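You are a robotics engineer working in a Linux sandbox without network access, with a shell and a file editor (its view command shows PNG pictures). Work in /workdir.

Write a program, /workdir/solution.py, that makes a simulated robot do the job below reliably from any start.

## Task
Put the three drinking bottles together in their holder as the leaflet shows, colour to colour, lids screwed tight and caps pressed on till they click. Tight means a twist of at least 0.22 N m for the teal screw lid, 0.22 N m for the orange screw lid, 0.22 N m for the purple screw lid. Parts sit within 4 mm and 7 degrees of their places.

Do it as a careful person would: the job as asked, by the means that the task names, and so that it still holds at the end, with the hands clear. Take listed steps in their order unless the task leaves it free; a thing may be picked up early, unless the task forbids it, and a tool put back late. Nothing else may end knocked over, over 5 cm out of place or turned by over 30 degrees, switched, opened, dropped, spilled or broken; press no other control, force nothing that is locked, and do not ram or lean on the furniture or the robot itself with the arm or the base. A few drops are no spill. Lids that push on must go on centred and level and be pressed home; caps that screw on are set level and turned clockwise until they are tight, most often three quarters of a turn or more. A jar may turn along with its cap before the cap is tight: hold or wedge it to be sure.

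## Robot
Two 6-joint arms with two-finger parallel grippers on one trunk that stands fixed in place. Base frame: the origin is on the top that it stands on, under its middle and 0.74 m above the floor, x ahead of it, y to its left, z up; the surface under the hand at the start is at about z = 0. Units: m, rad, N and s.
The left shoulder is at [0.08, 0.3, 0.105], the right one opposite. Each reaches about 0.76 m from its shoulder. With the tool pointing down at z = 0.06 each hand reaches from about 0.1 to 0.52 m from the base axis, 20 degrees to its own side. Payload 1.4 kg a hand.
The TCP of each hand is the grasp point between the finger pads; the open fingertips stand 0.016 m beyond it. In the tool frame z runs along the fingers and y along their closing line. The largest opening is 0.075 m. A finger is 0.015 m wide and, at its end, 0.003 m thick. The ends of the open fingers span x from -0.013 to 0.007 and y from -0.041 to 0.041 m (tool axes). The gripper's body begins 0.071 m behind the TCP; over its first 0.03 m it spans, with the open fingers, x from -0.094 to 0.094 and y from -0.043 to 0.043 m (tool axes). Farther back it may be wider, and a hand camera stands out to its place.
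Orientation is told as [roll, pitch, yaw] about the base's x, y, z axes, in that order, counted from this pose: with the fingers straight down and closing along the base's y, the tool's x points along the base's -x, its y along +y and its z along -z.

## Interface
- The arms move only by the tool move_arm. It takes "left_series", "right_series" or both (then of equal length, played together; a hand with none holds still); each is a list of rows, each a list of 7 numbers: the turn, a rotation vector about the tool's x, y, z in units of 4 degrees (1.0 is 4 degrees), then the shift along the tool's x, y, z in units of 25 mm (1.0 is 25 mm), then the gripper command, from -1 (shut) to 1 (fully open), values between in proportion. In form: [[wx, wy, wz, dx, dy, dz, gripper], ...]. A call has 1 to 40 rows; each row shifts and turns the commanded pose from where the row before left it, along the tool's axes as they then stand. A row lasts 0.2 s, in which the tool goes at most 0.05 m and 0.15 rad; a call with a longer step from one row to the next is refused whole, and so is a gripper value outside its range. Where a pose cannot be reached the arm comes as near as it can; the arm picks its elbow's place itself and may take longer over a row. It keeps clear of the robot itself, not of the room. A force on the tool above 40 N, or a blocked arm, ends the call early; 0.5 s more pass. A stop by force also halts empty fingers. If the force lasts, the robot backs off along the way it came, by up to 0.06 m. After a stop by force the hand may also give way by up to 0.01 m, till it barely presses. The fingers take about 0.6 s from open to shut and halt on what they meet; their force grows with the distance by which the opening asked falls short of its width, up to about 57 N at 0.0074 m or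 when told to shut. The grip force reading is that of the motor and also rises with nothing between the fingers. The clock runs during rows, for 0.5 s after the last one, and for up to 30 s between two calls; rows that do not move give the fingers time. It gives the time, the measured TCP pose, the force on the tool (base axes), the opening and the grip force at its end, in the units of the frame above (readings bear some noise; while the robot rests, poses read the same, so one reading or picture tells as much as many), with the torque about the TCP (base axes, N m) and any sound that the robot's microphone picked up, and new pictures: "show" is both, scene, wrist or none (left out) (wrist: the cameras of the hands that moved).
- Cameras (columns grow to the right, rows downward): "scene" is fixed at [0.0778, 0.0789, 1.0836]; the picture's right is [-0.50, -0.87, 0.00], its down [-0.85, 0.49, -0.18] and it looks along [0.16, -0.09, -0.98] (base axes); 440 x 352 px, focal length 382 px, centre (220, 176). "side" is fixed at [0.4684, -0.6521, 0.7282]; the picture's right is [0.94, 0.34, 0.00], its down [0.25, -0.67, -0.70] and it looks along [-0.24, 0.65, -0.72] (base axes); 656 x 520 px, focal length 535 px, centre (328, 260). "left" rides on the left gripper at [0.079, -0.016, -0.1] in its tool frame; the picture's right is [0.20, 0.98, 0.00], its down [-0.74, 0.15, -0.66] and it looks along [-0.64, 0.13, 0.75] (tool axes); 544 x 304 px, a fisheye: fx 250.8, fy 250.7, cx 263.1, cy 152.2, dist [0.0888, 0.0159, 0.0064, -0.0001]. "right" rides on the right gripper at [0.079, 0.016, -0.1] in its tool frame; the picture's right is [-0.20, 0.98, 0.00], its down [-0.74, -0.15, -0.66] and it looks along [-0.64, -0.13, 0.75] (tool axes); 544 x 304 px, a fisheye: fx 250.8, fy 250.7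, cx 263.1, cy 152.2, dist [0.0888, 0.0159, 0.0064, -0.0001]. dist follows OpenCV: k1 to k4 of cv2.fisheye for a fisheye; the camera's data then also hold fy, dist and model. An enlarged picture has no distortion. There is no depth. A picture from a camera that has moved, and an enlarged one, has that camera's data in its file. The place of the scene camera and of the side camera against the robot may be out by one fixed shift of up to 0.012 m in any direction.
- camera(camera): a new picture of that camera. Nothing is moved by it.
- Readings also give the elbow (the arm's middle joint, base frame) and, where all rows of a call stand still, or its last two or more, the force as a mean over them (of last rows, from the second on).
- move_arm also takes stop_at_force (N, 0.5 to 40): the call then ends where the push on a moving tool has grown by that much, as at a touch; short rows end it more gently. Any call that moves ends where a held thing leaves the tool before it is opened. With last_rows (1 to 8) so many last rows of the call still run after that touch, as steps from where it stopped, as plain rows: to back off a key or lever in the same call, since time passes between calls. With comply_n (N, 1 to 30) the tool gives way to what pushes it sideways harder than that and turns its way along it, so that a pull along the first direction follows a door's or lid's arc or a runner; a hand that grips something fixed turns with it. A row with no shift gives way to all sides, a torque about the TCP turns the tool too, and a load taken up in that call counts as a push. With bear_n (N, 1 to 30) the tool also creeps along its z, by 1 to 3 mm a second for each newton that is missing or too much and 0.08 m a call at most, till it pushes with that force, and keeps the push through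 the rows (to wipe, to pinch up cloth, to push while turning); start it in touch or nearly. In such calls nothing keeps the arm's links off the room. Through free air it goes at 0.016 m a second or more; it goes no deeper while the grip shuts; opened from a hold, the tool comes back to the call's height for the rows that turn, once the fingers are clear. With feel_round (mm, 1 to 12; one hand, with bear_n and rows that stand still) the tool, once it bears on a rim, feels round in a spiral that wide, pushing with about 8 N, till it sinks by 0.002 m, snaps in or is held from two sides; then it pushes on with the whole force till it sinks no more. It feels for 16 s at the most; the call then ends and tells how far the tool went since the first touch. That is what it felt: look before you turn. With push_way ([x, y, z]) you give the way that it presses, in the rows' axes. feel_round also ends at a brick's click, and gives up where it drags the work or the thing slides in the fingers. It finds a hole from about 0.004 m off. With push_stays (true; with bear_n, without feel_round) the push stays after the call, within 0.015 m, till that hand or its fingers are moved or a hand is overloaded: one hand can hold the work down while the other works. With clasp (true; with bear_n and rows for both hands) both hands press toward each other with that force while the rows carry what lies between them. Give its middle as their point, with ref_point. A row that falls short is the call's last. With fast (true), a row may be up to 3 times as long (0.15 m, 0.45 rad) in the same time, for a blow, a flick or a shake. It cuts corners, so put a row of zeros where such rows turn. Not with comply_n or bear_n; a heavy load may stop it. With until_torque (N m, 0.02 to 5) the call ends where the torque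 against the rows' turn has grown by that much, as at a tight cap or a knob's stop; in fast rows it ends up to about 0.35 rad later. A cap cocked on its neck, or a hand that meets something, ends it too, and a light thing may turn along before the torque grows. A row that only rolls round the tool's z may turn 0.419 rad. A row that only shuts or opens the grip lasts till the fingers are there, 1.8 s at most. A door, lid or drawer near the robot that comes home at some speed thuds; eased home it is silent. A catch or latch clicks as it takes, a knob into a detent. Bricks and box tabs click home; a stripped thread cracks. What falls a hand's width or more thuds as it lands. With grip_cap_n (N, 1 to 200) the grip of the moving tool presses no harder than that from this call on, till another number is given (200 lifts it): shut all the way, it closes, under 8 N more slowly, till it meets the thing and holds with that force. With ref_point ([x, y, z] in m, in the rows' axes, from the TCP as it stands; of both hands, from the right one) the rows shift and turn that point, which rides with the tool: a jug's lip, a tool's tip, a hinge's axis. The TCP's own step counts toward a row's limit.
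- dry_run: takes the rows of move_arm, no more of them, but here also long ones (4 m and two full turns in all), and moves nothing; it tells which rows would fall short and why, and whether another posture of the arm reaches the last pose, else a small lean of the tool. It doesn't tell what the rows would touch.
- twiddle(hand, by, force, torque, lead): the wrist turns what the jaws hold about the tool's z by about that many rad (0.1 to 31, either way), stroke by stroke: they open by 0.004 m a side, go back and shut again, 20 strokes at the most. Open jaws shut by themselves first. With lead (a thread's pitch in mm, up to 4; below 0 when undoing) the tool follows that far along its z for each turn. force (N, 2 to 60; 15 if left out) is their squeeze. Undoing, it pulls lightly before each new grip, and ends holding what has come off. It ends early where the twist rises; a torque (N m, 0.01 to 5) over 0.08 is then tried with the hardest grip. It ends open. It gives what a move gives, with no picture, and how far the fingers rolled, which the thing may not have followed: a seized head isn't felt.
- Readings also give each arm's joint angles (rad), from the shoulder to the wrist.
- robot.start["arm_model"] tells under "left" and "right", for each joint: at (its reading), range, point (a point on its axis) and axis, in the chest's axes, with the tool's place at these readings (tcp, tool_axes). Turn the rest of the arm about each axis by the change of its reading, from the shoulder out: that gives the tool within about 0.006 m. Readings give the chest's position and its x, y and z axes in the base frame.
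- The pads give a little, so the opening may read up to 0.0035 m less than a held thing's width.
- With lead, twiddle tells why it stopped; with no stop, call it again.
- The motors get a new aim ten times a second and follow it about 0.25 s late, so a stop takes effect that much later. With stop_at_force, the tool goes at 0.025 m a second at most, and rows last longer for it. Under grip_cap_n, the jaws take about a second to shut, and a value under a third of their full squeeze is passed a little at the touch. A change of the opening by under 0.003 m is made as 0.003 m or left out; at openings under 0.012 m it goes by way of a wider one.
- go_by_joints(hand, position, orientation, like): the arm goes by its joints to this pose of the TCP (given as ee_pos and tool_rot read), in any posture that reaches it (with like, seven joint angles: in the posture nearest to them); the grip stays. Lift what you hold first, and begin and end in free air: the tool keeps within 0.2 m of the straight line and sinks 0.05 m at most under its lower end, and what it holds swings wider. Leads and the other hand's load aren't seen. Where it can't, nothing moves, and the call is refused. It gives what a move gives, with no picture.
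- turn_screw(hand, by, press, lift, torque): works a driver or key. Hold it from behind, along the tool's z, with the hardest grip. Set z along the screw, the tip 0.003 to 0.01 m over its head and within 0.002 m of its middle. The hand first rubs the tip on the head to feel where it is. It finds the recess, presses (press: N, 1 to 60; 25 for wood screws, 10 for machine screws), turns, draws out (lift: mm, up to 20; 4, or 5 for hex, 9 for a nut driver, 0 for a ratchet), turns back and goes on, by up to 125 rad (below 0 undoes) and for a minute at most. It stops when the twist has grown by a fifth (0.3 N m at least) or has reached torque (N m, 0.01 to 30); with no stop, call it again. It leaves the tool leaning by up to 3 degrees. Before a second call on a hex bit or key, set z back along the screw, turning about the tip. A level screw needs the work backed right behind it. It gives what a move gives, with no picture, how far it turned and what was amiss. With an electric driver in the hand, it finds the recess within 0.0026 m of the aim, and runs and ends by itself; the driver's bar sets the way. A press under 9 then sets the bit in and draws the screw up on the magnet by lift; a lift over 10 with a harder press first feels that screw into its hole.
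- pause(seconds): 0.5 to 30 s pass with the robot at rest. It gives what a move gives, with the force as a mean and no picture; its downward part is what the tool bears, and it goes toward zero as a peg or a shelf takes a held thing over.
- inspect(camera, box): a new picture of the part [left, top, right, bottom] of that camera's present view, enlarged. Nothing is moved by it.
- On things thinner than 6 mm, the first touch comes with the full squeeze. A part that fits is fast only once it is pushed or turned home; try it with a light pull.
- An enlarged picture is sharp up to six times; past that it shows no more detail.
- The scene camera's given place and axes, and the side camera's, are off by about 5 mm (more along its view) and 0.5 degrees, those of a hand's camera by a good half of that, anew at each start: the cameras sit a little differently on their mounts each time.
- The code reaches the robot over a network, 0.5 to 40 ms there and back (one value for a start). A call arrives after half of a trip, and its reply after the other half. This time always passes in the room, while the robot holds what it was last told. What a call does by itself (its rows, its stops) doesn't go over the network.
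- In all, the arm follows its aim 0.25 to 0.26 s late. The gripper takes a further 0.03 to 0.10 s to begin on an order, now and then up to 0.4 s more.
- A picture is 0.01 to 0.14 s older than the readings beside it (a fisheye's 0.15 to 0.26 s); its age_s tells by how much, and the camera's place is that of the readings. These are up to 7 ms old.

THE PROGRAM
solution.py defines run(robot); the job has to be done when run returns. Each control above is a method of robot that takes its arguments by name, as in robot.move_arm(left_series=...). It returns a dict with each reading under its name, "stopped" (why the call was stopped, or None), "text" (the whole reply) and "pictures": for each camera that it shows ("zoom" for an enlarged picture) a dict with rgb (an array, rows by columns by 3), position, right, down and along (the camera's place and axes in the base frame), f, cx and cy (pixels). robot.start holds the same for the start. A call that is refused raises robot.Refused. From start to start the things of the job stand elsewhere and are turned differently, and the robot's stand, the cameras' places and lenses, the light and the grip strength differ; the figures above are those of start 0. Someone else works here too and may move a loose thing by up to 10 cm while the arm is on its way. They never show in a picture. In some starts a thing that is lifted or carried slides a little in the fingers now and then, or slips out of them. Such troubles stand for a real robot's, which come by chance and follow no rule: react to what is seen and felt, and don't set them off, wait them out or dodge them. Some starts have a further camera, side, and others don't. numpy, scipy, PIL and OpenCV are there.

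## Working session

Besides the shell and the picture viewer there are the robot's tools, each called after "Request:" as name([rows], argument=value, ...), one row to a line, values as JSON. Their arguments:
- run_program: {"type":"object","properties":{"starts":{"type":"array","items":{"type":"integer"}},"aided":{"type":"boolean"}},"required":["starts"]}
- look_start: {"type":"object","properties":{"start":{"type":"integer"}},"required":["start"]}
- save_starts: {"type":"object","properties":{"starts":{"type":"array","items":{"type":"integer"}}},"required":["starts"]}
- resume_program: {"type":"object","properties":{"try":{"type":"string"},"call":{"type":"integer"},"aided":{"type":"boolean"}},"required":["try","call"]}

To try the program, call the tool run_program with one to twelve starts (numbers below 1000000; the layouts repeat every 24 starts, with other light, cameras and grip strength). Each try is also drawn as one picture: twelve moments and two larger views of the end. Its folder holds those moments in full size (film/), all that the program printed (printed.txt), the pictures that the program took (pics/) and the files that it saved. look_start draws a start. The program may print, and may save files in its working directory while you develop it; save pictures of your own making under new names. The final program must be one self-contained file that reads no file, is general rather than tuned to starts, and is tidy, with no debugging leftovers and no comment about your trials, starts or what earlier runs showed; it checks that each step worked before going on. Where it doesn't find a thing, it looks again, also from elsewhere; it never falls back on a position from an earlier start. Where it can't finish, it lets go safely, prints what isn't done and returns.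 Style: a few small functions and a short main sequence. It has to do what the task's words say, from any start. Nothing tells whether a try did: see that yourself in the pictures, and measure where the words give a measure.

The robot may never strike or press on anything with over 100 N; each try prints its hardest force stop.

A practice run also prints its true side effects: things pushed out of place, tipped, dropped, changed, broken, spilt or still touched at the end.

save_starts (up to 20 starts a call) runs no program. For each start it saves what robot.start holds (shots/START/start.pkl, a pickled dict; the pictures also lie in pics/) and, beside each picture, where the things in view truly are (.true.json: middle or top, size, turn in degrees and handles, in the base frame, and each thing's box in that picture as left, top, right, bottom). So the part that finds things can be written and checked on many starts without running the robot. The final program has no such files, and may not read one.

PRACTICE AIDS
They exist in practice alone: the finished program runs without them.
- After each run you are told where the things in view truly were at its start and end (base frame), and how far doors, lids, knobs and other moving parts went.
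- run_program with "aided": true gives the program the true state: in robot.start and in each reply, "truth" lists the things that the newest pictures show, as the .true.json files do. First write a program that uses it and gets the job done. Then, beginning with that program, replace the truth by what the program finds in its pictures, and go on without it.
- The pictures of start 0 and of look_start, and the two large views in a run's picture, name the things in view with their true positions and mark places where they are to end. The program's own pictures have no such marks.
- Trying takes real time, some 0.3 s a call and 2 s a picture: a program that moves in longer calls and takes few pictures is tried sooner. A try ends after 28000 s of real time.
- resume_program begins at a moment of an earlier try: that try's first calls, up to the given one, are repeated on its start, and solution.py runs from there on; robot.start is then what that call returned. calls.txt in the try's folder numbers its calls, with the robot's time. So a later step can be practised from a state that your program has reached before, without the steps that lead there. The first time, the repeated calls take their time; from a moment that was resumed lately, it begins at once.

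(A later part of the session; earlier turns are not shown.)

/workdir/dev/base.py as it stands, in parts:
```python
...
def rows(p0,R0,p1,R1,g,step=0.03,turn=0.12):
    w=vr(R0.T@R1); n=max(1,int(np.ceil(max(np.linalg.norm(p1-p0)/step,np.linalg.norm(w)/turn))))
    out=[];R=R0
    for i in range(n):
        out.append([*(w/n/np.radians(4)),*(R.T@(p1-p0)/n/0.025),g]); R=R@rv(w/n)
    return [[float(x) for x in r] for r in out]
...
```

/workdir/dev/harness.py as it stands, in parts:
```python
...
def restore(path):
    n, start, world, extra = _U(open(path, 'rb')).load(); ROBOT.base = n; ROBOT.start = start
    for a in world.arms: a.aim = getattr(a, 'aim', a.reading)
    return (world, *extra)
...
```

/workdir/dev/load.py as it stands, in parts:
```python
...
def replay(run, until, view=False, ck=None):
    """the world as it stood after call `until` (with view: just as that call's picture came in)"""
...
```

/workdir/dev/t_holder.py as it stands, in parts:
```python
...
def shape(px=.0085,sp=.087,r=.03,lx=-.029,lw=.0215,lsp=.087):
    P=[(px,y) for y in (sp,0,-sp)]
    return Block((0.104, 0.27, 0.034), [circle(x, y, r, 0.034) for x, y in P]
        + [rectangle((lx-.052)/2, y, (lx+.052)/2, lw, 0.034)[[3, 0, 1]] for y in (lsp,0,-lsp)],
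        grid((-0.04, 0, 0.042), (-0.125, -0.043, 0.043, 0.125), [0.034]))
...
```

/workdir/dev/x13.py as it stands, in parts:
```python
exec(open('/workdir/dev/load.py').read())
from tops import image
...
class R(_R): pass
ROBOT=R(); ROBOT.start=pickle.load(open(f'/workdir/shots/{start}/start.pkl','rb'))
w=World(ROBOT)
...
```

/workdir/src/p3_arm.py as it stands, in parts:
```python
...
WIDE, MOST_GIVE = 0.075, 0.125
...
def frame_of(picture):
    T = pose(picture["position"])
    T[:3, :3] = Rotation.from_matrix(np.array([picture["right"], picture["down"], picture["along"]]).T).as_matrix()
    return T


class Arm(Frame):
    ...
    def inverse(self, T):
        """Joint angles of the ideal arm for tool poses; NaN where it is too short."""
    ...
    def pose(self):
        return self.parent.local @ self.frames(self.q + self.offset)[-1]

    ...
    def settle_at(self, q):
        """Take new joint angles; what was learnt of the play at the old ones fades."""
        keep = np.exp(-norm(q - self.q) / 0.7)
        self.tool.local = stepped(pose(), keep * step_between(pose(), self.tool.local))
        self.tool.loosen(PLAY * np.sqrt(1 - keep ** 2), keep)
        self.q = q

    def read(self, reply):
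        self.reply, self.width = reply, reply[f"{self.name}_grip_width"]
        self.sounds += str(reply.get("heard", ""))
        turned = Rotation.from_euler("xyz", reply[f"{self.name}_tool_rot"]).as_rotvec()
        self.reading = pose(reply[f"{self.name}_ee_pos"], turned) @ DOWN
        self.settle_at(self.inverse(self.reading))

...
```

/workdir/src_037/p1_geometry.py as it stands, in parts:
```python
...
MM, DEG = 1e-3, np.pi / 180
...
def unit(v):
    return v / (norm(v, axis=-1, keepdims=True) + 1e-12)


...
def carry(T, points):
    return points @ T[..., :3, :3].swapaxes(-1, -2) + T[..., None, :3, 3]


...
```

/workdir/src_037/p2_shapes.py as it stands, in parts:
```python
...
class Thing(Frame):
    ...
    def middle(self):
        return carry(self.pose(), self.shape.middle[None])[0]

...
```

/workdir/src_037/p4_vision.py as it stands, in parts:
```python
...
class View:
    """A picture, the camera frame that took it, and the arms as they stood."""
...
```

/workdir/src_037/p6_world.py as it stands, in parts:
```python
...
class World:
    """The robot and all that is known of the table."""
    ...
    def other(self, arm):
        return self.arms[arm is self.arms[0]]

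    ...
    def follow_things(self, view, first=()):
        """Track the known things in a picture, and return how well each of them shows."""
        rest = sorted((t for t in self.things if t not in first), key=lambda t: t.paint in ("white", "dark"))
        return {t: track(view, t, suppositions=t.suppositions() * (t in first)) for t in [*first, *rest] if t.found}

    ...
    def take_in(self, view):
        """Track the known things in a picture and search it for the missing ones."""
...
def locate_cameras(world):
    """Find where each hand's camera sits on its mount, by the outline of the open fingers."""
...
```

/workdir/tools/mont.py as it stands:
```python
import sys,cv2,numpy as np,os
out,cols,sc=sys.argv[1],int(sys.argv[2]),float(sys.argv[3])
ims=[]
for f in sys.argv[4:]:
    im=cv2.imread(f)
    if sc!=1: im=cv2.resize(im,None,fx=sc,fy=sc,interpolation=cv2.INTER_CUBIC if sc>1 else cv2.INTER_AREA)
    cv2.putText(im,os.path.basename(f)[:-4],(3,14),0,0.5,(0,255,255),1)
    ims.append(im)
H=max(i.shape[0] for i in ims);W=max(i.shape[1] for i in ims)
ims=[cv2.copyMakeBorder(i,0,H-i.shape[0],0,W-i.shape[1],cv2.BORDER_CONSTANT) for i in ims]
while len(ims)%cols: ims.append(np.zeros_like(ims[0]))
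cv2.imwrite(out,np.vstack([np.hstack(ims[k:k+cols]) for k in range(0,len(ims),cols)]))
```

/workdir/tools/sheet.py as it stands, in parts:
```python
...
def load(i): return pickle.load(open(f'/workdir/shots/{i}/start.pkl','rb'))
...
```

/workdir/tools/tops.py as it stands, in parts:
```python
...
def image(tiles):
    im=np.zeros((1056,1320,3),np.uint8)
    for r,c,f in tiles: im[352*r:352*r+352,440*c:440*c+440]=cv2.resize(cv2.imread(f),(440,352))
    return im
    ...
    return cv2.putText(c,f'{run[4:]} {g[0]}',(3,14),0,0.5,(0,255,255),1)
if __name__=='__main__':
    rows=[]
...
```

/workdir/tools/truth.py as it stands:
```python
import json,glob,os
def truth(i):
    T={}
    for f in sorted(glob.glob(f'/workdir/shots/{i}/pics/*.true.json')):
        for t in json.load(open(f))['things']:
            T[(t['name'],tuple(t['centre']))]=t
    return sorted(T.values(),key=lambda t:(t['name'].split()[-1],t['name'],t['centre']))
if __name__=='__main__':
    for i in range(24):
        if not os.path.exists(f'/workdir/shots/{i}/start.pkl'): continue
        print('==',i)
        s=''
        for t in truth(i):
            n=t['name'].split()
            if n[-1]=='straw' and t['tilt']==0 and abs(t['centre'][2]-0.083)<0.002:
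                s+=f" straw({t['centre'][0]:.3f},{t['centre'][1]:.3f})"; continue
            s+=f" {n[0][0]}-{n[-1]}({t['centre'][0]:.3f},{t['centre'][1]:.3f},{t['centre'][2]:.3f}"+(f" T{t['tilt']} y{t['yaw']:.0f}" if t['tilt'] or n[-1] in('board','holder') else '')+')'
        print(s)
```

Request:
run_program(starts=[92,77,106], aided=true)

```text
start 92: the program ran to its end; ended at 727 s after 547 calls; force stops 0; side effects: none; picture: runs/038_start92/film.png
truly, at the start (base frame, m): teal drinking bottle middle [0.367, 0.492, 0.065], turned -77.0 degrees; white fruit basket middle [0.213, 0.504, 0.037], turned 11.0 degrees; white straw middle [0.46, -0.106, 0.083], turned -90.0 degrees; orange drinking bottle middle [0.453, 0.301, 0.065], turned -153.0 degrees; white fruit basket middle [0.241, 0.368, 0.045], turned -62.0 degrees; white straw middle [0.46, -0.182, 0.083], turned -90.0 degrees; purple drinking bottle middle [0.484, 0.505, 0.065], turned 161.0 degrees; white fruit basket middle [0.243, 0.295, 0.045], turned -72.0 degrees; white straw middle [0.459, -0.258, 0.083], turned -89.0 degrees; teal screw lid middle [0.373, -0.258, 0.026], turned -90.0 degrees; teal dust cap middle [0.158, -0.177, 0.018], turned 134.0 degrees; orange screw lid middle [0.395, -0.084, 0.026], turned 148.0 degrees; orange dust cap middle [0.234, -0.3, 0.023], turned -117.0 degrees; purple screw lid middle [0.373, -0.182, 0.026], turned -90.0 degrees; purple dust cap middle [0.221, -0.146, 0.024], turned 123.0 degrees; grey bottle board middle [0.368, 0.398, 0.025], turned -90.0 degrees
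truly, at the end (base frame, m): teal drinking bottle middle [0.35, 0.194, 0.065], turned -5.0 degrees; white fruit basket middle [0.351, 0.108, 0.097], turned -86.0 degrees; white straw middle [0.46, -0.106, 0.083], turned -90.0 degrees; orange drinking bottle middle [0.351, 0.108, 0.065], turned 174.0 degrees; white fruit basket middle [0.35, 0.023, 0.097], turned 73.0 degrees; white straw middle [0.46, -0.182, 0.083], turned -90.0 degrees; purple drinking bottle middle [0.35, 0.023, 0.065], turned -46.0 degrees; white fruit basket middle [0.35, 0.194, 0.097], turned 52.0 degrees; white straw middle [0.459, -0.258, 0.083], turned -89.0 degrees; teal screw lid middle [0.35, 0.194, 0.128], turned 101.0 degrees; teal dust cap middle [0.158, -0.177, 0.018], turned 134.0 degrees; orange screw lid middle [0.395, -0.084, 0.026], turned 148.0 degrees; orange dust cap middle [0.234, -0.3, 0.023], turned -117.0 degrees; purple screw lid middle [0.35, 0.023, 0.128], turned 138.0 degrees; purple dust cap middle [0.221, -0.146, 0.024], turned 123.0 degrees; wooden bottle holder middle [0.34, 0.108, 0.017], turned -90.0 degrees
enough

start 77: the program ran to its end; ended at 616 s after 499 calls; force stops 0; side effects: none; picture: runs/038_start77/film.png
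truly, at the start (base frame, m): teal drinking bottle middle [0.428, 0.298, 0.065], turned -90.0 degrees; white fruit basket middle [0.182, 0.268, 0.037], turned 53.0 degrees; white straw middle [0.46, -0.205, 0.083], turned -88.0 degrees; orange drinking bottle middle [0.48, 0.191, 0.065], turned 168.0 degrees; white fruit basket middle [0.306, 0.298, 0.045], turned -90.0 degrees; white straw middle [0.463, -0.281, 0.083], turned -88.0 degrees; purple drinking bottle middle [0.436, 0.393, 0.065], turned 171.0 degrees; white fruit basket middle [0.375, 0.198, 0.045], turned -106.0 degrees; white straw middle [0.465, -0.357, 0.083], turned -88.0 degrees; teal screw lid middle [0.378, -0.36, 0.026], turned -88.0 degrees; teal dust cap middle [0.288, -0.39, 0.026], turned -50.0 degrees; orange screw lid middle [0.373, -0.208, 0.026], turned -88.0 degrees; orange dust cap middle [0.225, -0.41, 0.022], turned 86.0 degrees; purple screw lid middle [0.376, -0.284, 0.026], turned -88.0 degrees; purple dust cap middle [0.296, -0.278, 0.026], turned 135.0 degrees; grey bottle board middle [0.368, 0.298, 0.025], turned -90.0 degrees
truly, at the end (base frame, m): teal drinking bottle middle [0.351, 0.093, 0.065], turned -126.0 degrees; white fruit basket middle [0.35, 0.009, 0.097], turned -126.0 degrees; white straw middle [0.46, -0.205, 0.083], turned -88.0 degrees; orange drinking bottle middle [0.35, 0.009, 0.065], turned 28.0 degrees; white fruit basket middle [0.351, 0.093, 0.097], turned -100.0 degrees; white straw middle [0.463, -0.281, 0.083], turned -88.0 degrees; purple drinking bottle middle [0.35, -0.077, 0.065], turned 106.0 degrees; white fruit basket middle [0.35, -0.078, 0.097], turned -139.0 degrees; white straw middle [0.465, -0.357, 0.083], turned -88.0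 degrees; teal screw lid middle [0.351, 0.093, 0.138], turned 35.0 degrees; teal dust cap middle [0.288, -0.39, 0.026], turned -50.0 degrees; orange screw lid middle [0.35, 0.009, 0.128], turned 129.0 degrees; orange dust cap middle [0.225, -0.41, 0.022], turned 86.0 degrees; purple screw lid middle [0.376, -0.284, 0.026], turned -88.0 degrees; purple dust cap middle [0.296, -0.278, 0.026], turned 135.0 degrees; wooden bottle holder middle [0.34, 0.008, 0.017], turned -90.0 degrees
enough

start 106: the program ran to its end; ended at 763 s after 517 calls; force stops 0; side effects: none; picture: runs/038_start106/film.png
truly, at the start (base frame, m): teal drinking bottle middle [0.592, 0.399, 0.029], turned 78.0 degrees; white fruit basket middle [0.17, 0.515, 0.037], turned -47.0 degrees; white straw middle [0.468, -0.058, 0.083], turned -87.0 degrees; orange drinking bottle middle [0.448, 0.246, 0.029], turned -1.0 degrees; white fruit basket middle [0.256, 0.453, 0.045], turned -77.0 degrees; white straw middle [0.472, -0.134, 0.083], turned -87.0 degrees; purple drinking bottle middle [0.252, 0.346, 0.065], turned -30.0 degrees; white fruit basket middle [0.345, 0.348, 0.045], turned 164.0 degrees; white straw middle [0.475, -0.21, 0.083], turned -87.0 degrees; teal screw lid middle [0.307, -0.031, 0.026], turned 93.0 degrees; teal dust cap middle [0.144, -0.164, 0.018], turned -12.0 degrees; orange screw lid middle [0.381, -0.062, 0.026], turned -87.0 degrees; orange dust cap middle [0.279, -0.181, 0.026], turned -170.0 degrees; purple screw lid middle [0.385, -0.138, 0.026], turned -87.0 degrees; purple dust cap middle [0.276, -0.108, 0.026], turned -46.0 degrees; wooden bottle holder middle [0.34, 0.158, 0.017], turned -90.0 degrees
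truly, at the end (base frame, m): teal drinking bottle middle [0.35, 0.244, 0.065], turned -44.0 degrees; white fruit basket middle [0.35, 0.245, 0.097], turned -13.0 degrees; white straw middle [0.468, -0.058, 0.083], turned -87.0 degrees; orange drinking bottle middle [0.351, 0.158, 0.065], turned -17.0 degrees; white fruit basket middle [0.35, 0.157, 0.097], turned -115.0 degrees; white straw middle [0.472, -0.134, 0.083], turned -87.0 degrees; purple drinking bottle middle [0.35, 0.072, 0.065], turned -86.0 degrees; white fruit basket middle [0.35, 0.073, 0.097], turned 108.0 degrees; white straw middle [0.475, -0.21, 0.083], turned -87.0 degrees; teal screw lid middle [0.35, 0.244, 0.128], turned -106.0 degrees; teal dust cap middle [0.144, -0.164, 0.018], turned -12.0 degrees; orange screw lid middle [0.381, -0.062, 0.026], turned -87.0 degrees; orange dust cap middle [0.279, -0.181, 0.026], turned -170.0 degrees; purple screw lid middle [0.385, -0.138, 0.026], turned -87.0 degrees; purple dust cap middle [0.276, -0.108, 0.026], turned -46.0 degrees; wooden bottle holder middle [0.34, 0.158, 0.017], turned -90.0 degrees
enough
```

```bash
cd /workdir; cp final_036.py solution.py; grep -n "checkpoint\|plan\|TROUBLE" runs/038_start92/notes.txt | cut -c1-200; sed -n 195,300p runs/036_start92/calls.txt | awk '{printf "%s:%s ", $1, substr($4,1,3)}'; echo; ls runs/036_start92/pics/*.png | sed 's/.*\///' | sort -n | awk -F_ '$1>=200 && $1<=310' | tr '\n' ' '
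```

```text
3:[2] checkpoint bottle_2
25:[29] plan orange bottle 0.02170176665946645 left [-0.4989 -0.0327 -0.866   0.      0.      0.078 ] [0.0102 0.0008 0.9999 0.4508 0.301  0.0061]
63:[65] checkpoint bottle_65
67:[76] plan purple bottle 0.038139779784472264 left [-0.3067 -0.1513 -0.9397  0.      0.      0.078 ] [0.0138 0.0057 0.9999 0.4817 0.5061 0.0057]
104:[111] checkpoint bottle_111
108:[122] plan teal bottle 0.08119825961428462 left [-0.5345 -0.3571 -0.766   0.      0.      0.078 ] [0.0116 0.002  0.9999 0.3642 0.492  0.0085]
152:[163] checkpoint basket_163
154:[172] plan basket 0.22338467213304833 right [-0.2784 -0.8201 -0.5     0.      0.      0.066 ] [0.0136 0.0025 0.9999 0.242  0.2951 0.0053]
195:[211] checkpoint basket_211
198:[221] plan basket 0.4405300672381283 left [-0.2843 -0.5765 -0.766   0.      0.      0.066 ] [ 0.0082 -0.0032  1.      0.211   0.5027  0.0025]
236:[257] checkpoint basket_257
240:[268] plan basket 0.515414227235148 left [-0.5051 -0.5759 -0.6428  0.      0.      0.066 ] [0.008  0.0006 1.     0.2388 0.3669 0.0101]
280:[306] checkpoint lid_306
282:[315] plan purple lid 0.23915529423369114 left [-0.3571  0.5345 -0.766   0.      0.      0.021 ] [ 0.0077  0.0053  1.      0.3723 -0.1839  0.0083]
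316:[346] checkpoint lid_346
386:[422] checkpoint lid_422
389:[432] plan teal lid 0.2839913324131038 right [-0.7644  0.0501 -0.6428  0.      0.      0.021 ] [ 0.0118  0.0053  0.9999  0.3718 -0.2601  0.009 ]
428:[468] checkpoint lid_468
501:[547] checkpoint lid_547
195:ins 196:ins 197:cam 198:mov 199:mov 200:mov 201:ins 202:ins 203:ins 204:ins 205:ins 206:ins 207:ins 208:ins 209:ins 210:ins 211:mov 212:ins 213:ins 214:mov 215:mov 216:mov 217:ins 218:ins 219:cam 220:mov 221:mov 222:mov 223:mov 224:mov 225:mov 226:mov 227:mov 228:mov 229:mov 230:mov 231:ins 232:ins 233:ins 234:ins 235:ins 236:ins 237:ins 238:ins 239:ins 240:mov 241:mov 242:ins 243:ins 244:cam 245:mov 246:mov 247:mov 248:mov 249:mov 250:mov 251:mov 252:mov 253:mov 254:mov 255:mov 256:ins 257:ins 258:ins 259:ins 260:ins 261:ins 262:ins 263:ins 264:ins 265:ins 266:mov 267:ins 268:cam 269:ins 270:mov 271:ins 272:cam 273:mov 274:ins 275:ins 276:ins 277:ins 278:ins 279:ins 280:ins 281:ins 282:ins 283:ins 284:mov 285:ins 286:ins 287:mov 288:mov 289:cam 290:mov 291:mov 292:cam 293:ins 294:mov 295:cam 296:ins 297:mov 298:mov 299:cam 300:mov 
208_zoom.png 209_zoom.png 212_zoom.png 213_zoom.png 214_zoom.png 215_zoom.png 216_zoom.png 217_zoom.png 218_zoom.png 219_zoom.png 220_zoom.png 224_zoom.png 225_zoom.png 226_right.png 231_zoom.png 232_zoom.png 233_zoom.png 234_zoom.png 235_zoom.png 236_zoom.png 237_zoom.png 238_zoom.png 239_zoom.png 240_zoom.png 243_zoom.png 244_zoom.png 249_zoom.png 250_zoom.png 251_right.png 264_zoom.png 265_zoom.png 266_zoom.png 267_zoom.png 268_zoom.png 269_zoom.png 270_zoom.png 271_zoom.png 272_zoom.png 276_zoom.png 277_zoom.png 278_right.png 291_zoom.png 292_zoom.png 293_zoom.png 294_zoom.png 295_zoom.png 296_zoom.png 297_zoom.png 298_zoom.png 299_zoom.png 300_zoom.png 303_zoom.png 304_right.png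 305_zoom.png 308_zoom.png 309_right.png 
```

```bash
cd /workdir && cat > /tmp/l.py <<'E'
import sys,glob,json,os,numpy as np
run=sys.argv[1]
s=json.load(open(f'/workdir/runs/{run}/pics/000_scene.json'))
for f in sorted(glob.glob(f'/workdir/runs/{run}/pics/*.json'),key=lambda f:int(os.path.basename(f).split('_')[0])):
    if 'true' in f: continue
    n=int(os.path.basename(f).split('_')[0]); j=json.load(open(f))
    if n<=int(sys.argv[2]) and j['position'][2]<0.9: print(os.path.basename(f)[:-5],j['position'],j['along'],j['f'])
E
python /tmp/l.py 036_start92 312; sed -n 1,25p runs/038_start92/notes.txt | cut -c1-220;  sed -n 152,172p runs/038_start92/notes.txt | cut -c1-220
```

```text
000_left [0.321, 0.2806, 0.2134] [0.6274, 0.132, -0.7675] 250.8
000_right [0.3221, -0.2817, 0.224] [0.616, -0.1311, -0.7768] 250.8
021_left [0.1104, 0.3667, 0.2839] [0.3755, 0.8252, -0.4221] 250.8
026_right [0.2514, 0.0029, 0.3198] [-0.6605, 0.6253, -0.4157] 250.8
031_right [0.2049, -0.4593, 0.3294] [0.8567, 0.396, -0.3306] 250.8
035_left [0.3303, 0.3888, 0.2975] [0.7625, -0.3679, -0.5321] 250.8
038_left [0.2572, 0.0953, 0.3343] [0.8467, -0.3857, -0.3665] 250.8
040_left [0.0761, 0.0738, 0.3836] [-0.1582, -0.422, -0.8927] 250.8
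043_left [0.0182, 0.0559, 0.2951] [0.4769, -0.8071, -0.3481] 250.8
049_zoom [0.3539, 0.4265, 0.1845] [0.7768, 0.5559, -0.2959] 658.8
052_zoom [0.3712, 0.4356, 0.1578] [0.7792, 0.5539, -0.2934] 563.1
062_zoom [0.2456, 0.0933, 0.1886] [0.7595, -0.5825, -0.2898] 546.4
066_zoom [0.2487, 0.0875, 0.1658] [0.759, -0.5862, -0.2834] 548.5
075_zoom [0.2488, 0.0874, 0.1498] [0.7592, -0.5853, -0.2847] 547.9
088_zoom [0.2302, 0.1082, 0.1853] [0.7624, -0.5917, -0.2622] 685.2
104_zoom [0.2488, 0.4, 0.1891] [0.6952, 0.6572, -0.2913] 671.0
107_zoom [0.2653, 0.4094, 0.1608] [0.7079, 0.6495, -0.2774] 573.2
114_zoom [0.2272, 0.2204, 0.1901] [0.9276, -0.2345, -0.2908] 609.1
121_zoom [0.2302, 0.2197, 0.1655] [0.9256, -0.2484, -0.2856] 612.4
124_zoom [0.2301, 0.22, 0.166] [0.9266, -0.2445, -0.2856] 614.0
133_zoom [0.2296, 0.2206, 0.1515] [0.926, -0.2474, -0.2852] 612.7
145_zoom [0.205, 0.2307, 0.1844] [0.9321, -0.2476, -0.2646] 683.2
161_zoom [0.3232, 0.2731, 0.2117] [0.8682, 0.2085, -0.4504] 695.6
164_zoom [0.3368, 0.2736, 0.1811] [0.8702, 0.2052, -0.4479] 592.6
173_zoom [0.2663, 0.1791, 0.2105] [0.6582, -0.6112, -0.4396] 563.1
181_zoom [0.2662, 0.176, 0.1846] [0.652, -0.6199, -0.4368] 563.7
185_zoom [0.266, 0.1771, 0.1877] [0.6486, -0.6186, -0.4435] 562.9
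189_zoom [0.2666, 0.177, 0.1875] [0.651, -0.6149, -0.445] 563.4
198_zoom [0.2676, 0.1771, 0.1708] [0.6514, -0.6148, -0.4446] 562.6
208_zoom [0.2544, 0.1925, 0.2085] [0.6549, -0.6214, -0.4301] 683.2
224_zoom [0.1806, 0.1417, 0.0934] [0.3202, 0.915, 0.2456] 961.5
226_right [0.1806, 0.1417, 0.0933] [0.3202, 0.915, 0.2455] 250.8
243_zoom [0.1517, 0.0037, 0.4072] [0.1112, 0.4597, -0.8811] 1410.6
249_zoom [0.1848, 0.2009, 0.0685] [0.2898, 0.8765, 0.3844] 863.9
251_right [0.1848, 0.2009, 0.0685] [0.2898, 0.8764, 0.3845] 250.8
276_zoom [0.1839, 0.2057, 0.0698] [0.2911, 0.8786, 0.3785] 875.0
278_right [0.1839, 0.2058, 0.0698] [0.291, 0.8786, 0.3786] 250.8
303_zoom [0.3087, 0.1383, 0.2993] [-0.2777, 0.8633, -0.4215] 1372.2
304_right [0.3087, 0.1383, 0.2993] [-0.2776, 0.8633, -0.4215] 250.8
308_zoom [0.0686, -0.0699, 0.3451] [0.483, 0.6756, -0.557] 1422.8
309_right [0.0686, -0.0699, 0.3451] [0.483, 0.6756, -0.5571] 250.8
[1]   move left 21 err [ 0.9 -0.2 -0.2] [ 0.1 -0.2 -0.3] F [1.0, 0.2, -0.2] T [0.04, -0.01, 0.0] w 0.0751  
[2]   move right 21 err [-0.6  1.3  0.8] [0.1 0.2 0.1] F [0.6, 1.3, -0.4] T [0.02, 0.05, -0.01] w 0.0751  
[2] checkpoint bottle_2
[11]   see scene 
[11]   found U[0.3   0.476 0.025]z1.00 pL[ 0.372 -0.183  0.022]z1.00 K[0.206 0.502 0.041]z1.00 U[0.301 0.323 0.025]z1.00 pB[0.478 0.508 0.061]z1.00 oL[ 0.393 -0.084  0.023]z1.00 oC[ 0.231 -0.299  0.026]z0.96 pC[ 0.217 -0
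[12]   see scene K:75 U:71
[13]   see scene oL:58 S:61 S:65 S:64
[14]   see scene tL:70 oL:64 pL:70 S:48 S!:30 S:55
[15]   see scene pC:82
[16]   see scene tB:71 pB:89 U:55 U:37
[17]   move left 4 err [-2.2 -0.2  0.4] [-0.1  0.4  0.3] F [0.7, -0.6, 0.9] T [-0.06, 0.02, 0.02] w 0.0751  
[18]   see hand tB:76 pB:84 K:85 U:61
[19]   move left 4 err [ 0.4  1.3 -1. ] [-0.  -0.5 -0.1] F [2.3, -1.0, 0.6] T [-0.02, 0.04, 0.06] w 0.0751  
[20]   move right 34 err [ 0.  -4.1 -1.1] [-0.2 -0.2 -0.4] F [-0.1, -0.2, -0.1] T [-0.03, 0.02, 0.0] w 0.0751  
[21]   see hand K:48 K:73
[22]   move right 34 err [ 4.   1.4 -1.1] [-0.1  0.1  0.6] F [1.1, -0.2, 1.2] T [0.02, 0.03, -0.06] w 0.0751  
[23]   move left 18 err [-1.   0.6  1.2] [ 0.1 -0.1  0.3] F [-2.3, 0.3, -1.6] T [-0.03, 0.0, 0.0] w 0.0751  
[24]   see hand H:78 tB:81 oB:81 pB:81
[25]   move right 1 err [-1.7 -0.1 -1. ] [ 0.2 -0.2 -0.3] F [0.7, 0.4, -0.7] T [-0.01, 0.0, -0.02] w 0.0751  
[26]   move left 12 err [ 0.7  0.4 -1.3] [0.  0.5 0.2] F [1.6, -0.5, 0.9] T [0.03, -0.04, -0.01] w 0.0751  
[27]   see hand H:89 oL:71 pL:71 oC:72 pC:67
[27]   found tC[ 0.157 -0.177  0.022]z1.00 lost missing
[28]   see scene tC:69
[29]   move left 22 err [3.4 0.6 0.1] [-0.1 -0.3 -0.5] F [1.1, 0.7, 1.4] T [-0.01, 0.01, 0.06] w 0.0751  
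[29] plan orange bottle 0.02170176665946645 left [-0.4989 -0.0327 -0.866   0.      0.      0.078 ] [0.0102 0.0008 0.9999 0.4508 0.301  0.0061]
[163] checkpoint basket_163
[172]   see scene H:88 tB:70 oB:69 pB:59 K:93 K:89 K:92 tL:72 oL:67 pL:69 S:69 S:70 S:69 tC:67 oC:80 pC:73 U:68 U:66 U:62
[172] plan basket 0.22338467213304833 right [-0.2784 -0.8201 -0.5     0.      0.      0.066 ] [0.0136 0.0025 0.9999 0.242  0.2951 0.0053]
[174]   move right 37 err [ 1.5 -0.4  2.8] [ 0.3  0.1 -0. ] F [-0.8, -1.9, -0.8] T [0.03, 0.03, 0.01] w 0.0619  
[175]   see hand K:82 K:90 U:51 U:41
[176]   see scene K:98 K:82 U:72 U:59
[177]   move right 2 err [-0.  -1.2 -1.2] [-0.4  0.   0.2] F [-0.9, -3.0, 0.6] T [-0.07, 0.03, -0.01] w 0.0619  
[178]   see hand K:80 K:103 K:84 U:62
[179]   see scene K:98 K:61 U:71 U:58
[180]   move right 2 err [0.2 1.2 1.4] [ 0.1  0.  -0.3] F [-0.3, 1.2, -0.1] T [0.0, -0.04, -0.02] w 0.0619  
[181]   move right 1 err [-0.6 -0.1 -2.6] [ 0.  -0.1  0.2] F [2.1, 7.4, 0.8] T [-0.02, 0.04, -0.1] w 0.0619  
[182]   move right 1 err [-1.1 -0.3 -2.6] [-0.3  0.  -0. ] F [-0.1, -1.4, -0.7] T [0.02, 0.04, -0.01] w 0.0619  
[183]   move right 1 err [-0.2  0.7  0.8] [-0.1 -0.1 -0.1] F [0.1, -0.3, -1.4] T [0.04, -0.01, 0.02] w 0.0619  
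[184] width 0.0461 52.2
[185]   move right 4 err [-0.3 -1.5 -5.5] [-0.7  0.2 -0. ] F [-2.6, -9.1, -2.8] T [0.07, -0.04, 0.04] w 0.0461  
[186]   move right 7 err [ 1.4 -0.7  0.8] [0.3 0.3 0.1] F [0.7, 0.4, -1.7] T [0.04, -0.05, 0.0] w 0.0461  
[187]   see hand tB:hid K:94
[188]   see scene H:78 tB:73 oB:77 U:39
[189]   move right 2 err [-0.5 -0.5  3.9] [ 0.4 -0.1 -0.1] F [1.3, 1.5, 0.8] T [-0.02, 0.02, 0.03] w 0.0461  
[190]   move right 1 err [ 0.2 -0.5  2.7] [0.2 0.  0.1] F [-0.4, -0.7, -0.3] T [0.01, 0.02, 0.02] w 0.0461  
[191]   see hand tB:64 K:92
```

```bash
cd /workdir && cat > dev/x14.py <<'E'
"""vision-only replay of a tidy run's pictures"""
exec(open('/workdir/dev/load.py').read())
from tops import image
run,start='036_start92','92'
class R(_R): pass
ROBOT=R(); ROBOT.start=pickle.load(open(f'/workdir/shots/{start}/start.pkl','rb')); ROBOT.log=[0]
T={t['name']+str(k):t for k,t in enumerate(pickle.load(open('/workdir/runs/038_start92/log.pkl','rb'))[0][2]['truth'])}
files={int(os.path.basename(f).split('_')[0]):f for f in glob.glob(f'/workdir/runs/{run}/pics/*.png') if not os.path.basename(f).startswith('000')}
def pic(n):
    p=json.load(open(files[n][:-3]+'json')); p['rgb']=cv2.imread(files[n])[...,::-1].copy(); return p
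s=ROBOT.start['pictures']['scene']
def put(arm,p):
    F=frame_of(p); arm.reading=F@inv(arm.mount); arm.settle_at(arm.inverse(arm.reading)); return F
def hand(w,arm,n,wide=None):
    p=pic(n); ROBOT.base=n
    F=put(arm,pic(wide) if wide else p)
    return View(w,p,arm.camera,inv(arm.reading@arm.mount)@frame_of(p))
def over(w,n):
    ns=[k for k in sorted(files) if k>=n][:9]; ROBOT.base=n
    for a in w.arms: a.settle_at(a.parked)
    rgb=image([(k//3,k%3,files[m]) for k,m in enumerate(ns)])[...,::-1].copy()
    return View(w,{'rgb':rgb,**{k:3*s[k] for k in ('f','cx','cy')}},w.scene,pose())
def scene(w,n):
    ROBOT.base=n; return View(w,pic(n),w.scene,pose())
def cal(w):
    for a in w.arms: print('     ',a.name,(a.offset/DEG).round(1),(np.sqrt(np.diag(w.belief.P)[a.slot])/DEG).round(2),(a.parent.local[:3,3]/MM).round(1))
if __name__=='__main__':
    for ck in ('basket_163','lid_547'):
        w,=restore(f'/workdir/runs/038_start92/ck_{ck}.pkl'); cal(w)
    ROBOT.start=pickle.load(open(f'/workdir/shots/{start}/start.pkl','rb'))
    w=World(ROBOT); locate_cameras(w); L,Rr=w.arms
    w.take_in(over(w,5))
    for n in sorted(files):
        if 14<n<46:
            p=pic(n)
            if p['position'][2]>0.9: w.follow_things(scene(w,n))
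            else:
                arm=L if 'left' in files[n] else Rr
                w.other(arm).settle_at(w.other(arm).parked); arm.width=WIDE
                w.take_in(hand(w,arm,n)); print(n,arm.name); cal(w)
    os.system('cp /tmp/w/ov/0026.jpg /tmp/w/ov/0031.jpg /workdir/view/')
E
OMP_NUM_THREADS=1 python dev/x14.py; python tools/mont.py view/m.png 3 1 runs/036_start92/pics/224_zoom.png runs/036_start92/pics/226_right.png runs/038_start92/ov/0175.jpg view/0026.jpg view/0031.jpg runs/036_start92/pics/225_zoom.png
```

```text
      left [-0.9  0.4  0.4  3.  -2.2  1. ] [0.28 0.18 0.27 0.25 0.21 0.28] [12.2 -1.4 -0.3]
      right [-0.  -0.2 -0.  -0.4 -2.1  0.9] [0.5  0.56 0.58 0.71 0.71 0.91] [-1.7 -6.6 -0.8]
      left [-0.9  0.5  0.3  2.9 -2.2  0.9] [0.18 0.11 0.2  0.18 0.09 0.23] [11.3 -1.5 -0.3]
      right [-0.5  1.3  0.5 -1.7 -2.4  0.4] [0.19 0.17 0.32 0.32 0.22 0.27] [-5.1 -4.3  8.4]
      see scene 
      found tL[ 0.372 -0.26   0.022]z1.00 tB[0.361 0.494 0.061]z1.00 U[0.301 0.323 0.025]z1.00 S[ 0.458 -0.182  0.079]z1.00 U[0.3   0.475 0.025]z1.00 pB[0.478 0.508 0.061]z1.00 oL[ 0.393 -0.084  0.023]z1.00 K[0.236 0.369 0.041]z1.00 H[0.335 0.108 0.017]z1.00 oC[ 0.231 -0.299  0.026]z0.96 pL[ 0.372 -0.183  0.022]z1.00 K[0.238 0.296 0.041]z1.00 pC[ 0.217 -0.146  0.028]z0.93 S[ 0.458 -0.106  0.079]z1.00 K[0.206 0.502 0.041]z1.00 oB[0.449 0.303 0.061]z1.00 U[0.3   0.399 0.025]z1.00 S[ 0.458 -0.258  0.079]z1.00 lost missing tC
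      see scene oL:58 S:65 S:61 S:64
      see scene tL:70 oL:64 pL:70 S!:30 S:48 S:54
      see scene pC:82
      see scene tB:71 pB:89 U:58 U:37
      see hand tB:75 pB:85 K:85 U:60
21 left
      left [-0.3  0.5  0.2  3.1 -2.2  1.3] [0.46 0.42 0.58 0.61 0.48 0.57] [12.8 -4.8  0. ]
      right [0. 0. 0. 0. 0. 0.] [0.59 0.59 0.59 2.28 2.44 2.59] [0. 0. 0.]
      see hand K:37 K!:14 K!:3
26 right
      left [-0.3  0.5  0.2  3.  -2.2  1.3] [0.46 0.42 0.58 0.61 0.48 0.57] [12.7 -4.7  0.1]
      right [ 0.1  0.2  0.2  4.9 -0.2  1.4] [0.57 0.58 0.58 0.91 0.89 2.3 ] [21.1 -2.2 -2.4]
      see scene H:74 K:102 K:99 U:73 U:59
      see scene K:104 U:69
      see hand tL:59 oL!:34 pL:62 S:50 S:51 oC:35 pC!:18
31 right
      left [-0.7  0.8  0.2  2.5 -2.2  1.9] [0.45 0.41 0.57 0.59 0.46 0.54] [10.2 -3.   2.1]
      right [ 0.1  0.2  0.5  2.9 -1.5  2.3] [0.45 0.5  0.57 0.6  0.56 0.55] [16.7 -7.6  1.3]
      see hand H:91 oB:77 pB:59 oL:70
35 left
      left [-1.2  0.2 -0.1  3.2 -1.9  1.5] [0.39 0.32 0.56 0.49 0.34 0.47] [10.6  1.7 -1.6]
      right [-0.   0.3  0.6  2.7 -1.3  2.4] [0.44 0.5  0.57 0.59 0.54 0.54] [16.6 -6.9  2.3]
      see hand oB:81 S:68 S:61
38 left
      left [-1.4  0.6 -0.2  3.5 -1.9  1.4] [0.31 0.28 0.54 0.44 0.31 0.38] [10.4  3.  -1.2]
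      right [-0.1  0.3  0.6  2.6 -1.6  2.3] [0.43 0.5  0.57 0.59 0.52 0.53] [16.5 -6.9  3.1]
      see hand tL:67 pL:65 oC:69
40 left
      left [-1.5  0.5 -0.1  3.4 -1.9  1.3] [0.26 0.26 0.5  0.43 0.25 0.34] [10.7  3.6 -1.2]
      right [-0.1  0.4  0.6  2.5 -1.6  2.3] [0.43 0.49 0.57 0.58 0.52 0.53] [16.3 -7.2  3.3]
      see hand H:88 oL:72 pL:74 oC:73 pC:72
      found tC[ 0.146 -0.172  0.022]z1.00 lost missing
43 left
      left [-1.7  0.5 -0.1  3.4 -2.1  1.1] [0.24 0.23 0.49 0.41 0.21 0.31] [10.5  4.1 -1.2]
      right [-0.2  0.4  0.6  2.5 -1.8  2.4] [0.42 0.49 0.56 0.58 0.51 0.52] [16.2 -7.2  3.7]
```

View /workdir/view/m.png

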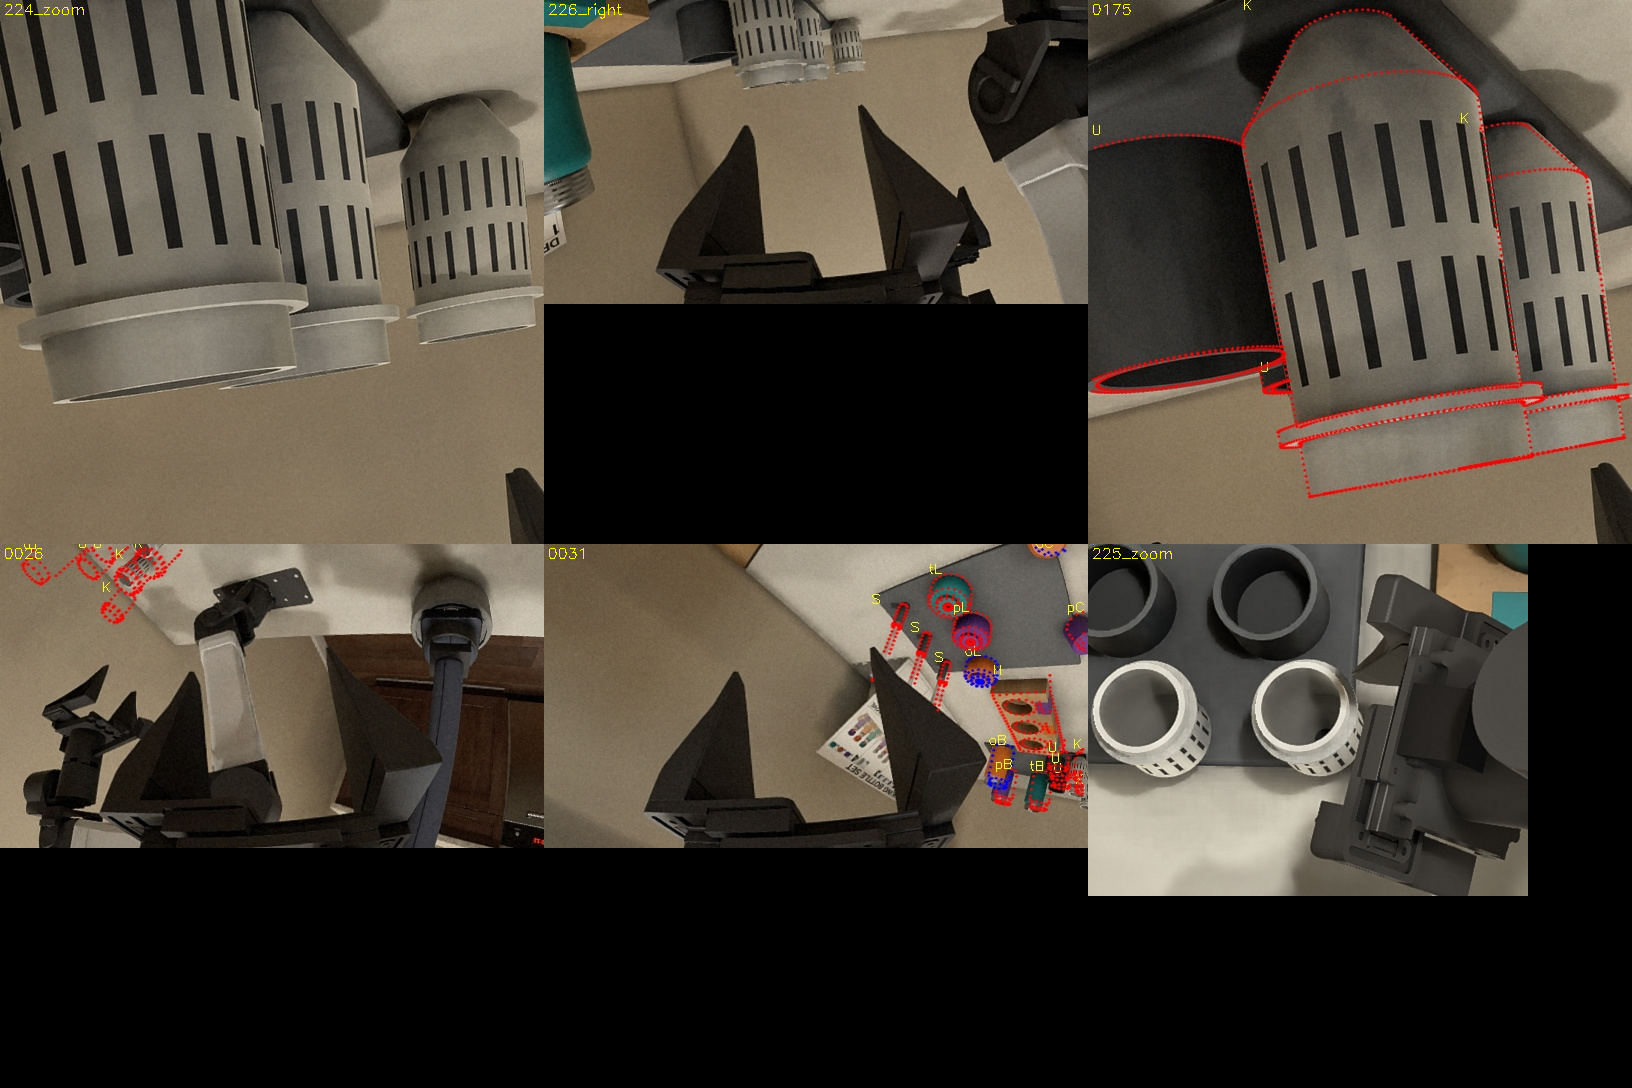

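```bash
cd /workdir && cat > dev/x15.py <<'E'
exec(open('/workdir/dev/load.py').read())
World.follow_things=_follow_things; World.take_in=_take_in
_learn=learn; rows=[]
def learn(view,thing,fit):
    m=thing.shape.middle[None]; d=(carry(fit.pose,m)-carry(thing.pose(),m))[0]; s=unit(thing.middle()-view.eye)
    rows.append((run,len(ROBOT.log)-1,thing.kind,view.camera is view.world.scene,fit.quality,norm(d)/MM,norm(np.cross(d,s))/MM,fit.surprise,fit.share,thing.parent is not None,bool(thing.found)))
    _learn(view,thing,fit)
for run,a,b in [x.split(':') for x in sys.argv[2:]]:
    cks=sorted(int(f.split('_')[-1][:-4]) for f in glob.glob(f'/workdir/runs/{run}/ck_*_*.pkl'))
    try: replay(run,int(b),ck=max(k for k in cks if k<=int(a)))
    except Exception as e: print(run,repr(e))
    print(run,len(rows),len(ROBOT.log),flush=True)
    pickle.dump(rows,open(sys.argv[1],'wb'))
E
export OMP_NUM_THREADS=1 OPENBLAS_NUM_THREADS=1 QUIET=1 SRC=src_035
(timeout 560 python dev/x15.py /tmp/r1.pkl 035_start48:2:70 035_start50:2:70 035_start56:2:70 035_start59:2:70 035_start62:2:70 035_start58:2:70 035_start48:170:520 035_start50:700:1000 &
timeout 560 python dev/x15.py /tmp/r2.pkl 035_start49:2:70 035_start67:2:70 035_start66:2:70 035_start55:2:70 035_start61:2:70 035_start69:2:70 035_start67:170:520 035_start66:700:1000; wait) 2>&1 | tail -40
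```

```text
035_start49 85 71
035_start48 73 71
035_start67 157 71
035_start66 243 71
035_start55 364 71
035_start50 170 71
035_start61 441 71
035_start56 234 71
035_start59 303 71
035_start69 512 71
035_start62 389 71
035_start58 487 71
035_start67 901 521
035_start48 896 521
035_start66 1217 1001
035_start50 1238 1001
```

```bash
cd /workdir && python - <<'E'
import pickle,numpy as np
R=pickle.load(open('/tmp/r1.pkl','rb'))+pickle.load(open('/tmp/r2.pkl','rb'))
print(len(R))
q=np.array([r[4]-0.07*(r[2]=='basket') for r in R]); d=np.array([r[5] for r in R]); side=np.array([r[6] for r in R])
for lo,hi in ((0,.4),(.4,.45),(.45,.5),(.5,.55),(.55,.6),(.6,2)):
    m=(q>=lo)&(q<hi); print(lo,hi,m.sum(),[int((m&(side>a)&(side<=b)).sum()) for a,b in ((0,1),(1,2),(2,4),(4,8),(8,16),(16,99))])
for r,qq in zip(R,q):
    if qq<0.55 and r[6]>3 or r[6]>12: print(r[0],r[1],r[2],'scene' if r[3] else 'hand',*np.round(r[4:9],2),r[9],r[10])
E
```

```text
2455
0 0.4 34 [25, 4, 1, 3, 1, 0]
0.4 0.45 31 [24, 4, 3, 0, 0, 0]
0.45 0.5 69 [59, 4, 1, 2, 2, 1]
0.5 0.55 155 [135, 8, 5, 1, 4, 2]
0.55 0.6 167 [140, 15, 8, 1, 3, 0]
0.6 2 1999 [1754, 102, 75, 40, 17, 11]
035_start48 17 bottle hand 0.71 16.02 15.91 3.12 1.0 False True
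035_start50 14 straw hand 0.56 14.11 13.93 1.53 1.0 False True
035_start50 17 bottle hand 0.74 24.06 23.53 4.61 0.57 False True
035_start50 25 cup hand 0.54 56.43 53.86 2.68 1.0 False True
035_start50 28 lid hand 0.66 20.13 19.28 4.82 0.97 False True
035_start50 29 straw scene 0.46 14.55 14.34 3.45 1.0 False True
035_start50 30 straw scene 0.56 15.01 14.32 2.08 0.78 False True
035_start50 36 straw hand 0.54 13.49 12.75 3.61 0.84 False True
035_start50 40 lid hand 0.6 18.21 18.09 4.75 0.84 False True
035_start50 41 straw scene 0.68 15.1 14.42 3.22 1.0 False True
035_start50 70 basket scene 0.62 8.81 3.59 2.62 1.0 False True
035_start59 16 bottle hand 0.82 45.24 45.2 3.22 0.61 False True
035_start59 16 basket hand 0.52 5.03 5.0 1.77 0.43 False True
035_start59 18 holder hand 0.9 23.96 23.93 5.39 0.65 False True
035_start59 24 cap hand 0.35 4.37 4.36 1.91 0.44 False True
035_start59 38 straw hand 0.55 3.64 3.19 1.74 0.66 False True
035_start62 17 bottle hand 0.78 17.62 15.97 1.67 0.92 False True
035_start62 17 cup hand 0.41 4.47 3.21 1.4 0.27 False True
035_start62 67 basket hand 1.01 20.25 20.23 1.18 1.0 False True
035_start58 14 basket hand 0.53 22.87 21.87 1.99 0.86 False True
035_start58 22 cup hand 0.52 9.95 9.81 1.01 0.29 False True
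035_start49 17 bottle hand 0.69 12.06 12.05 1.83 1.0 False True
035_start49 28 lid hand 0.75 13.67 12.48 2.95 0.65 False True
035_start67 17 holder hand 0.88 28.89 28.11 1.24 0.24 False True
035_start67 23 bottle hand 0.8 27.12 26.94 1.61 0.71 False True
035_start67 23 basket hand 0.4 4.65 4.07 1.38 0.23 False True
035_start66 11 cup scene 0.7 13.31 13.15 1.58 1.0 False False
035_start66 14 basket hand 1.0 22.19 21.81 1.94 0.58 False True
035_start55 21 lid hand 0.63 33.87 32.38 1.91 0.98 False True
035_start55 21 lid hand 0.55 12.19 11.13 3.16 0.96 False True
035_start55 21 basket hand 0.42 12.74 9.78 2.37 1.0 False True
035_start55 24 bottle hand 0.78 15.89 15.43 2.09 0.68 False True
035_start55 24 basket hand 0.46 8.76 4.13 1.87 1.0 False True
035_start55 29 bottle hand 0.51 8.8 6.67 2.44 0.34 False True
035_start55 42 straw hand 0.51 10.05 9.42 0.84 0.38 False False
035_start61 14 basket hand 0.99 39.72 37.54 3.27 0.93 False True
035_start69 15 straw hand 0.51 22.05 21.32 1.98 1.0 False True
035_start69 15 straw hand 0.46 9.98 9.73 1.94 0.58 False True
035_start69 18 straw hand 0.49 7.18 7.08 2.85 1.0 False True
035_start69 21 holder hand 0.91 12.63 12.57 2.27 0.68 False True
035_start67 316 straw hand 0.51 3.58 3.02 0.99 0.36 False True
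```

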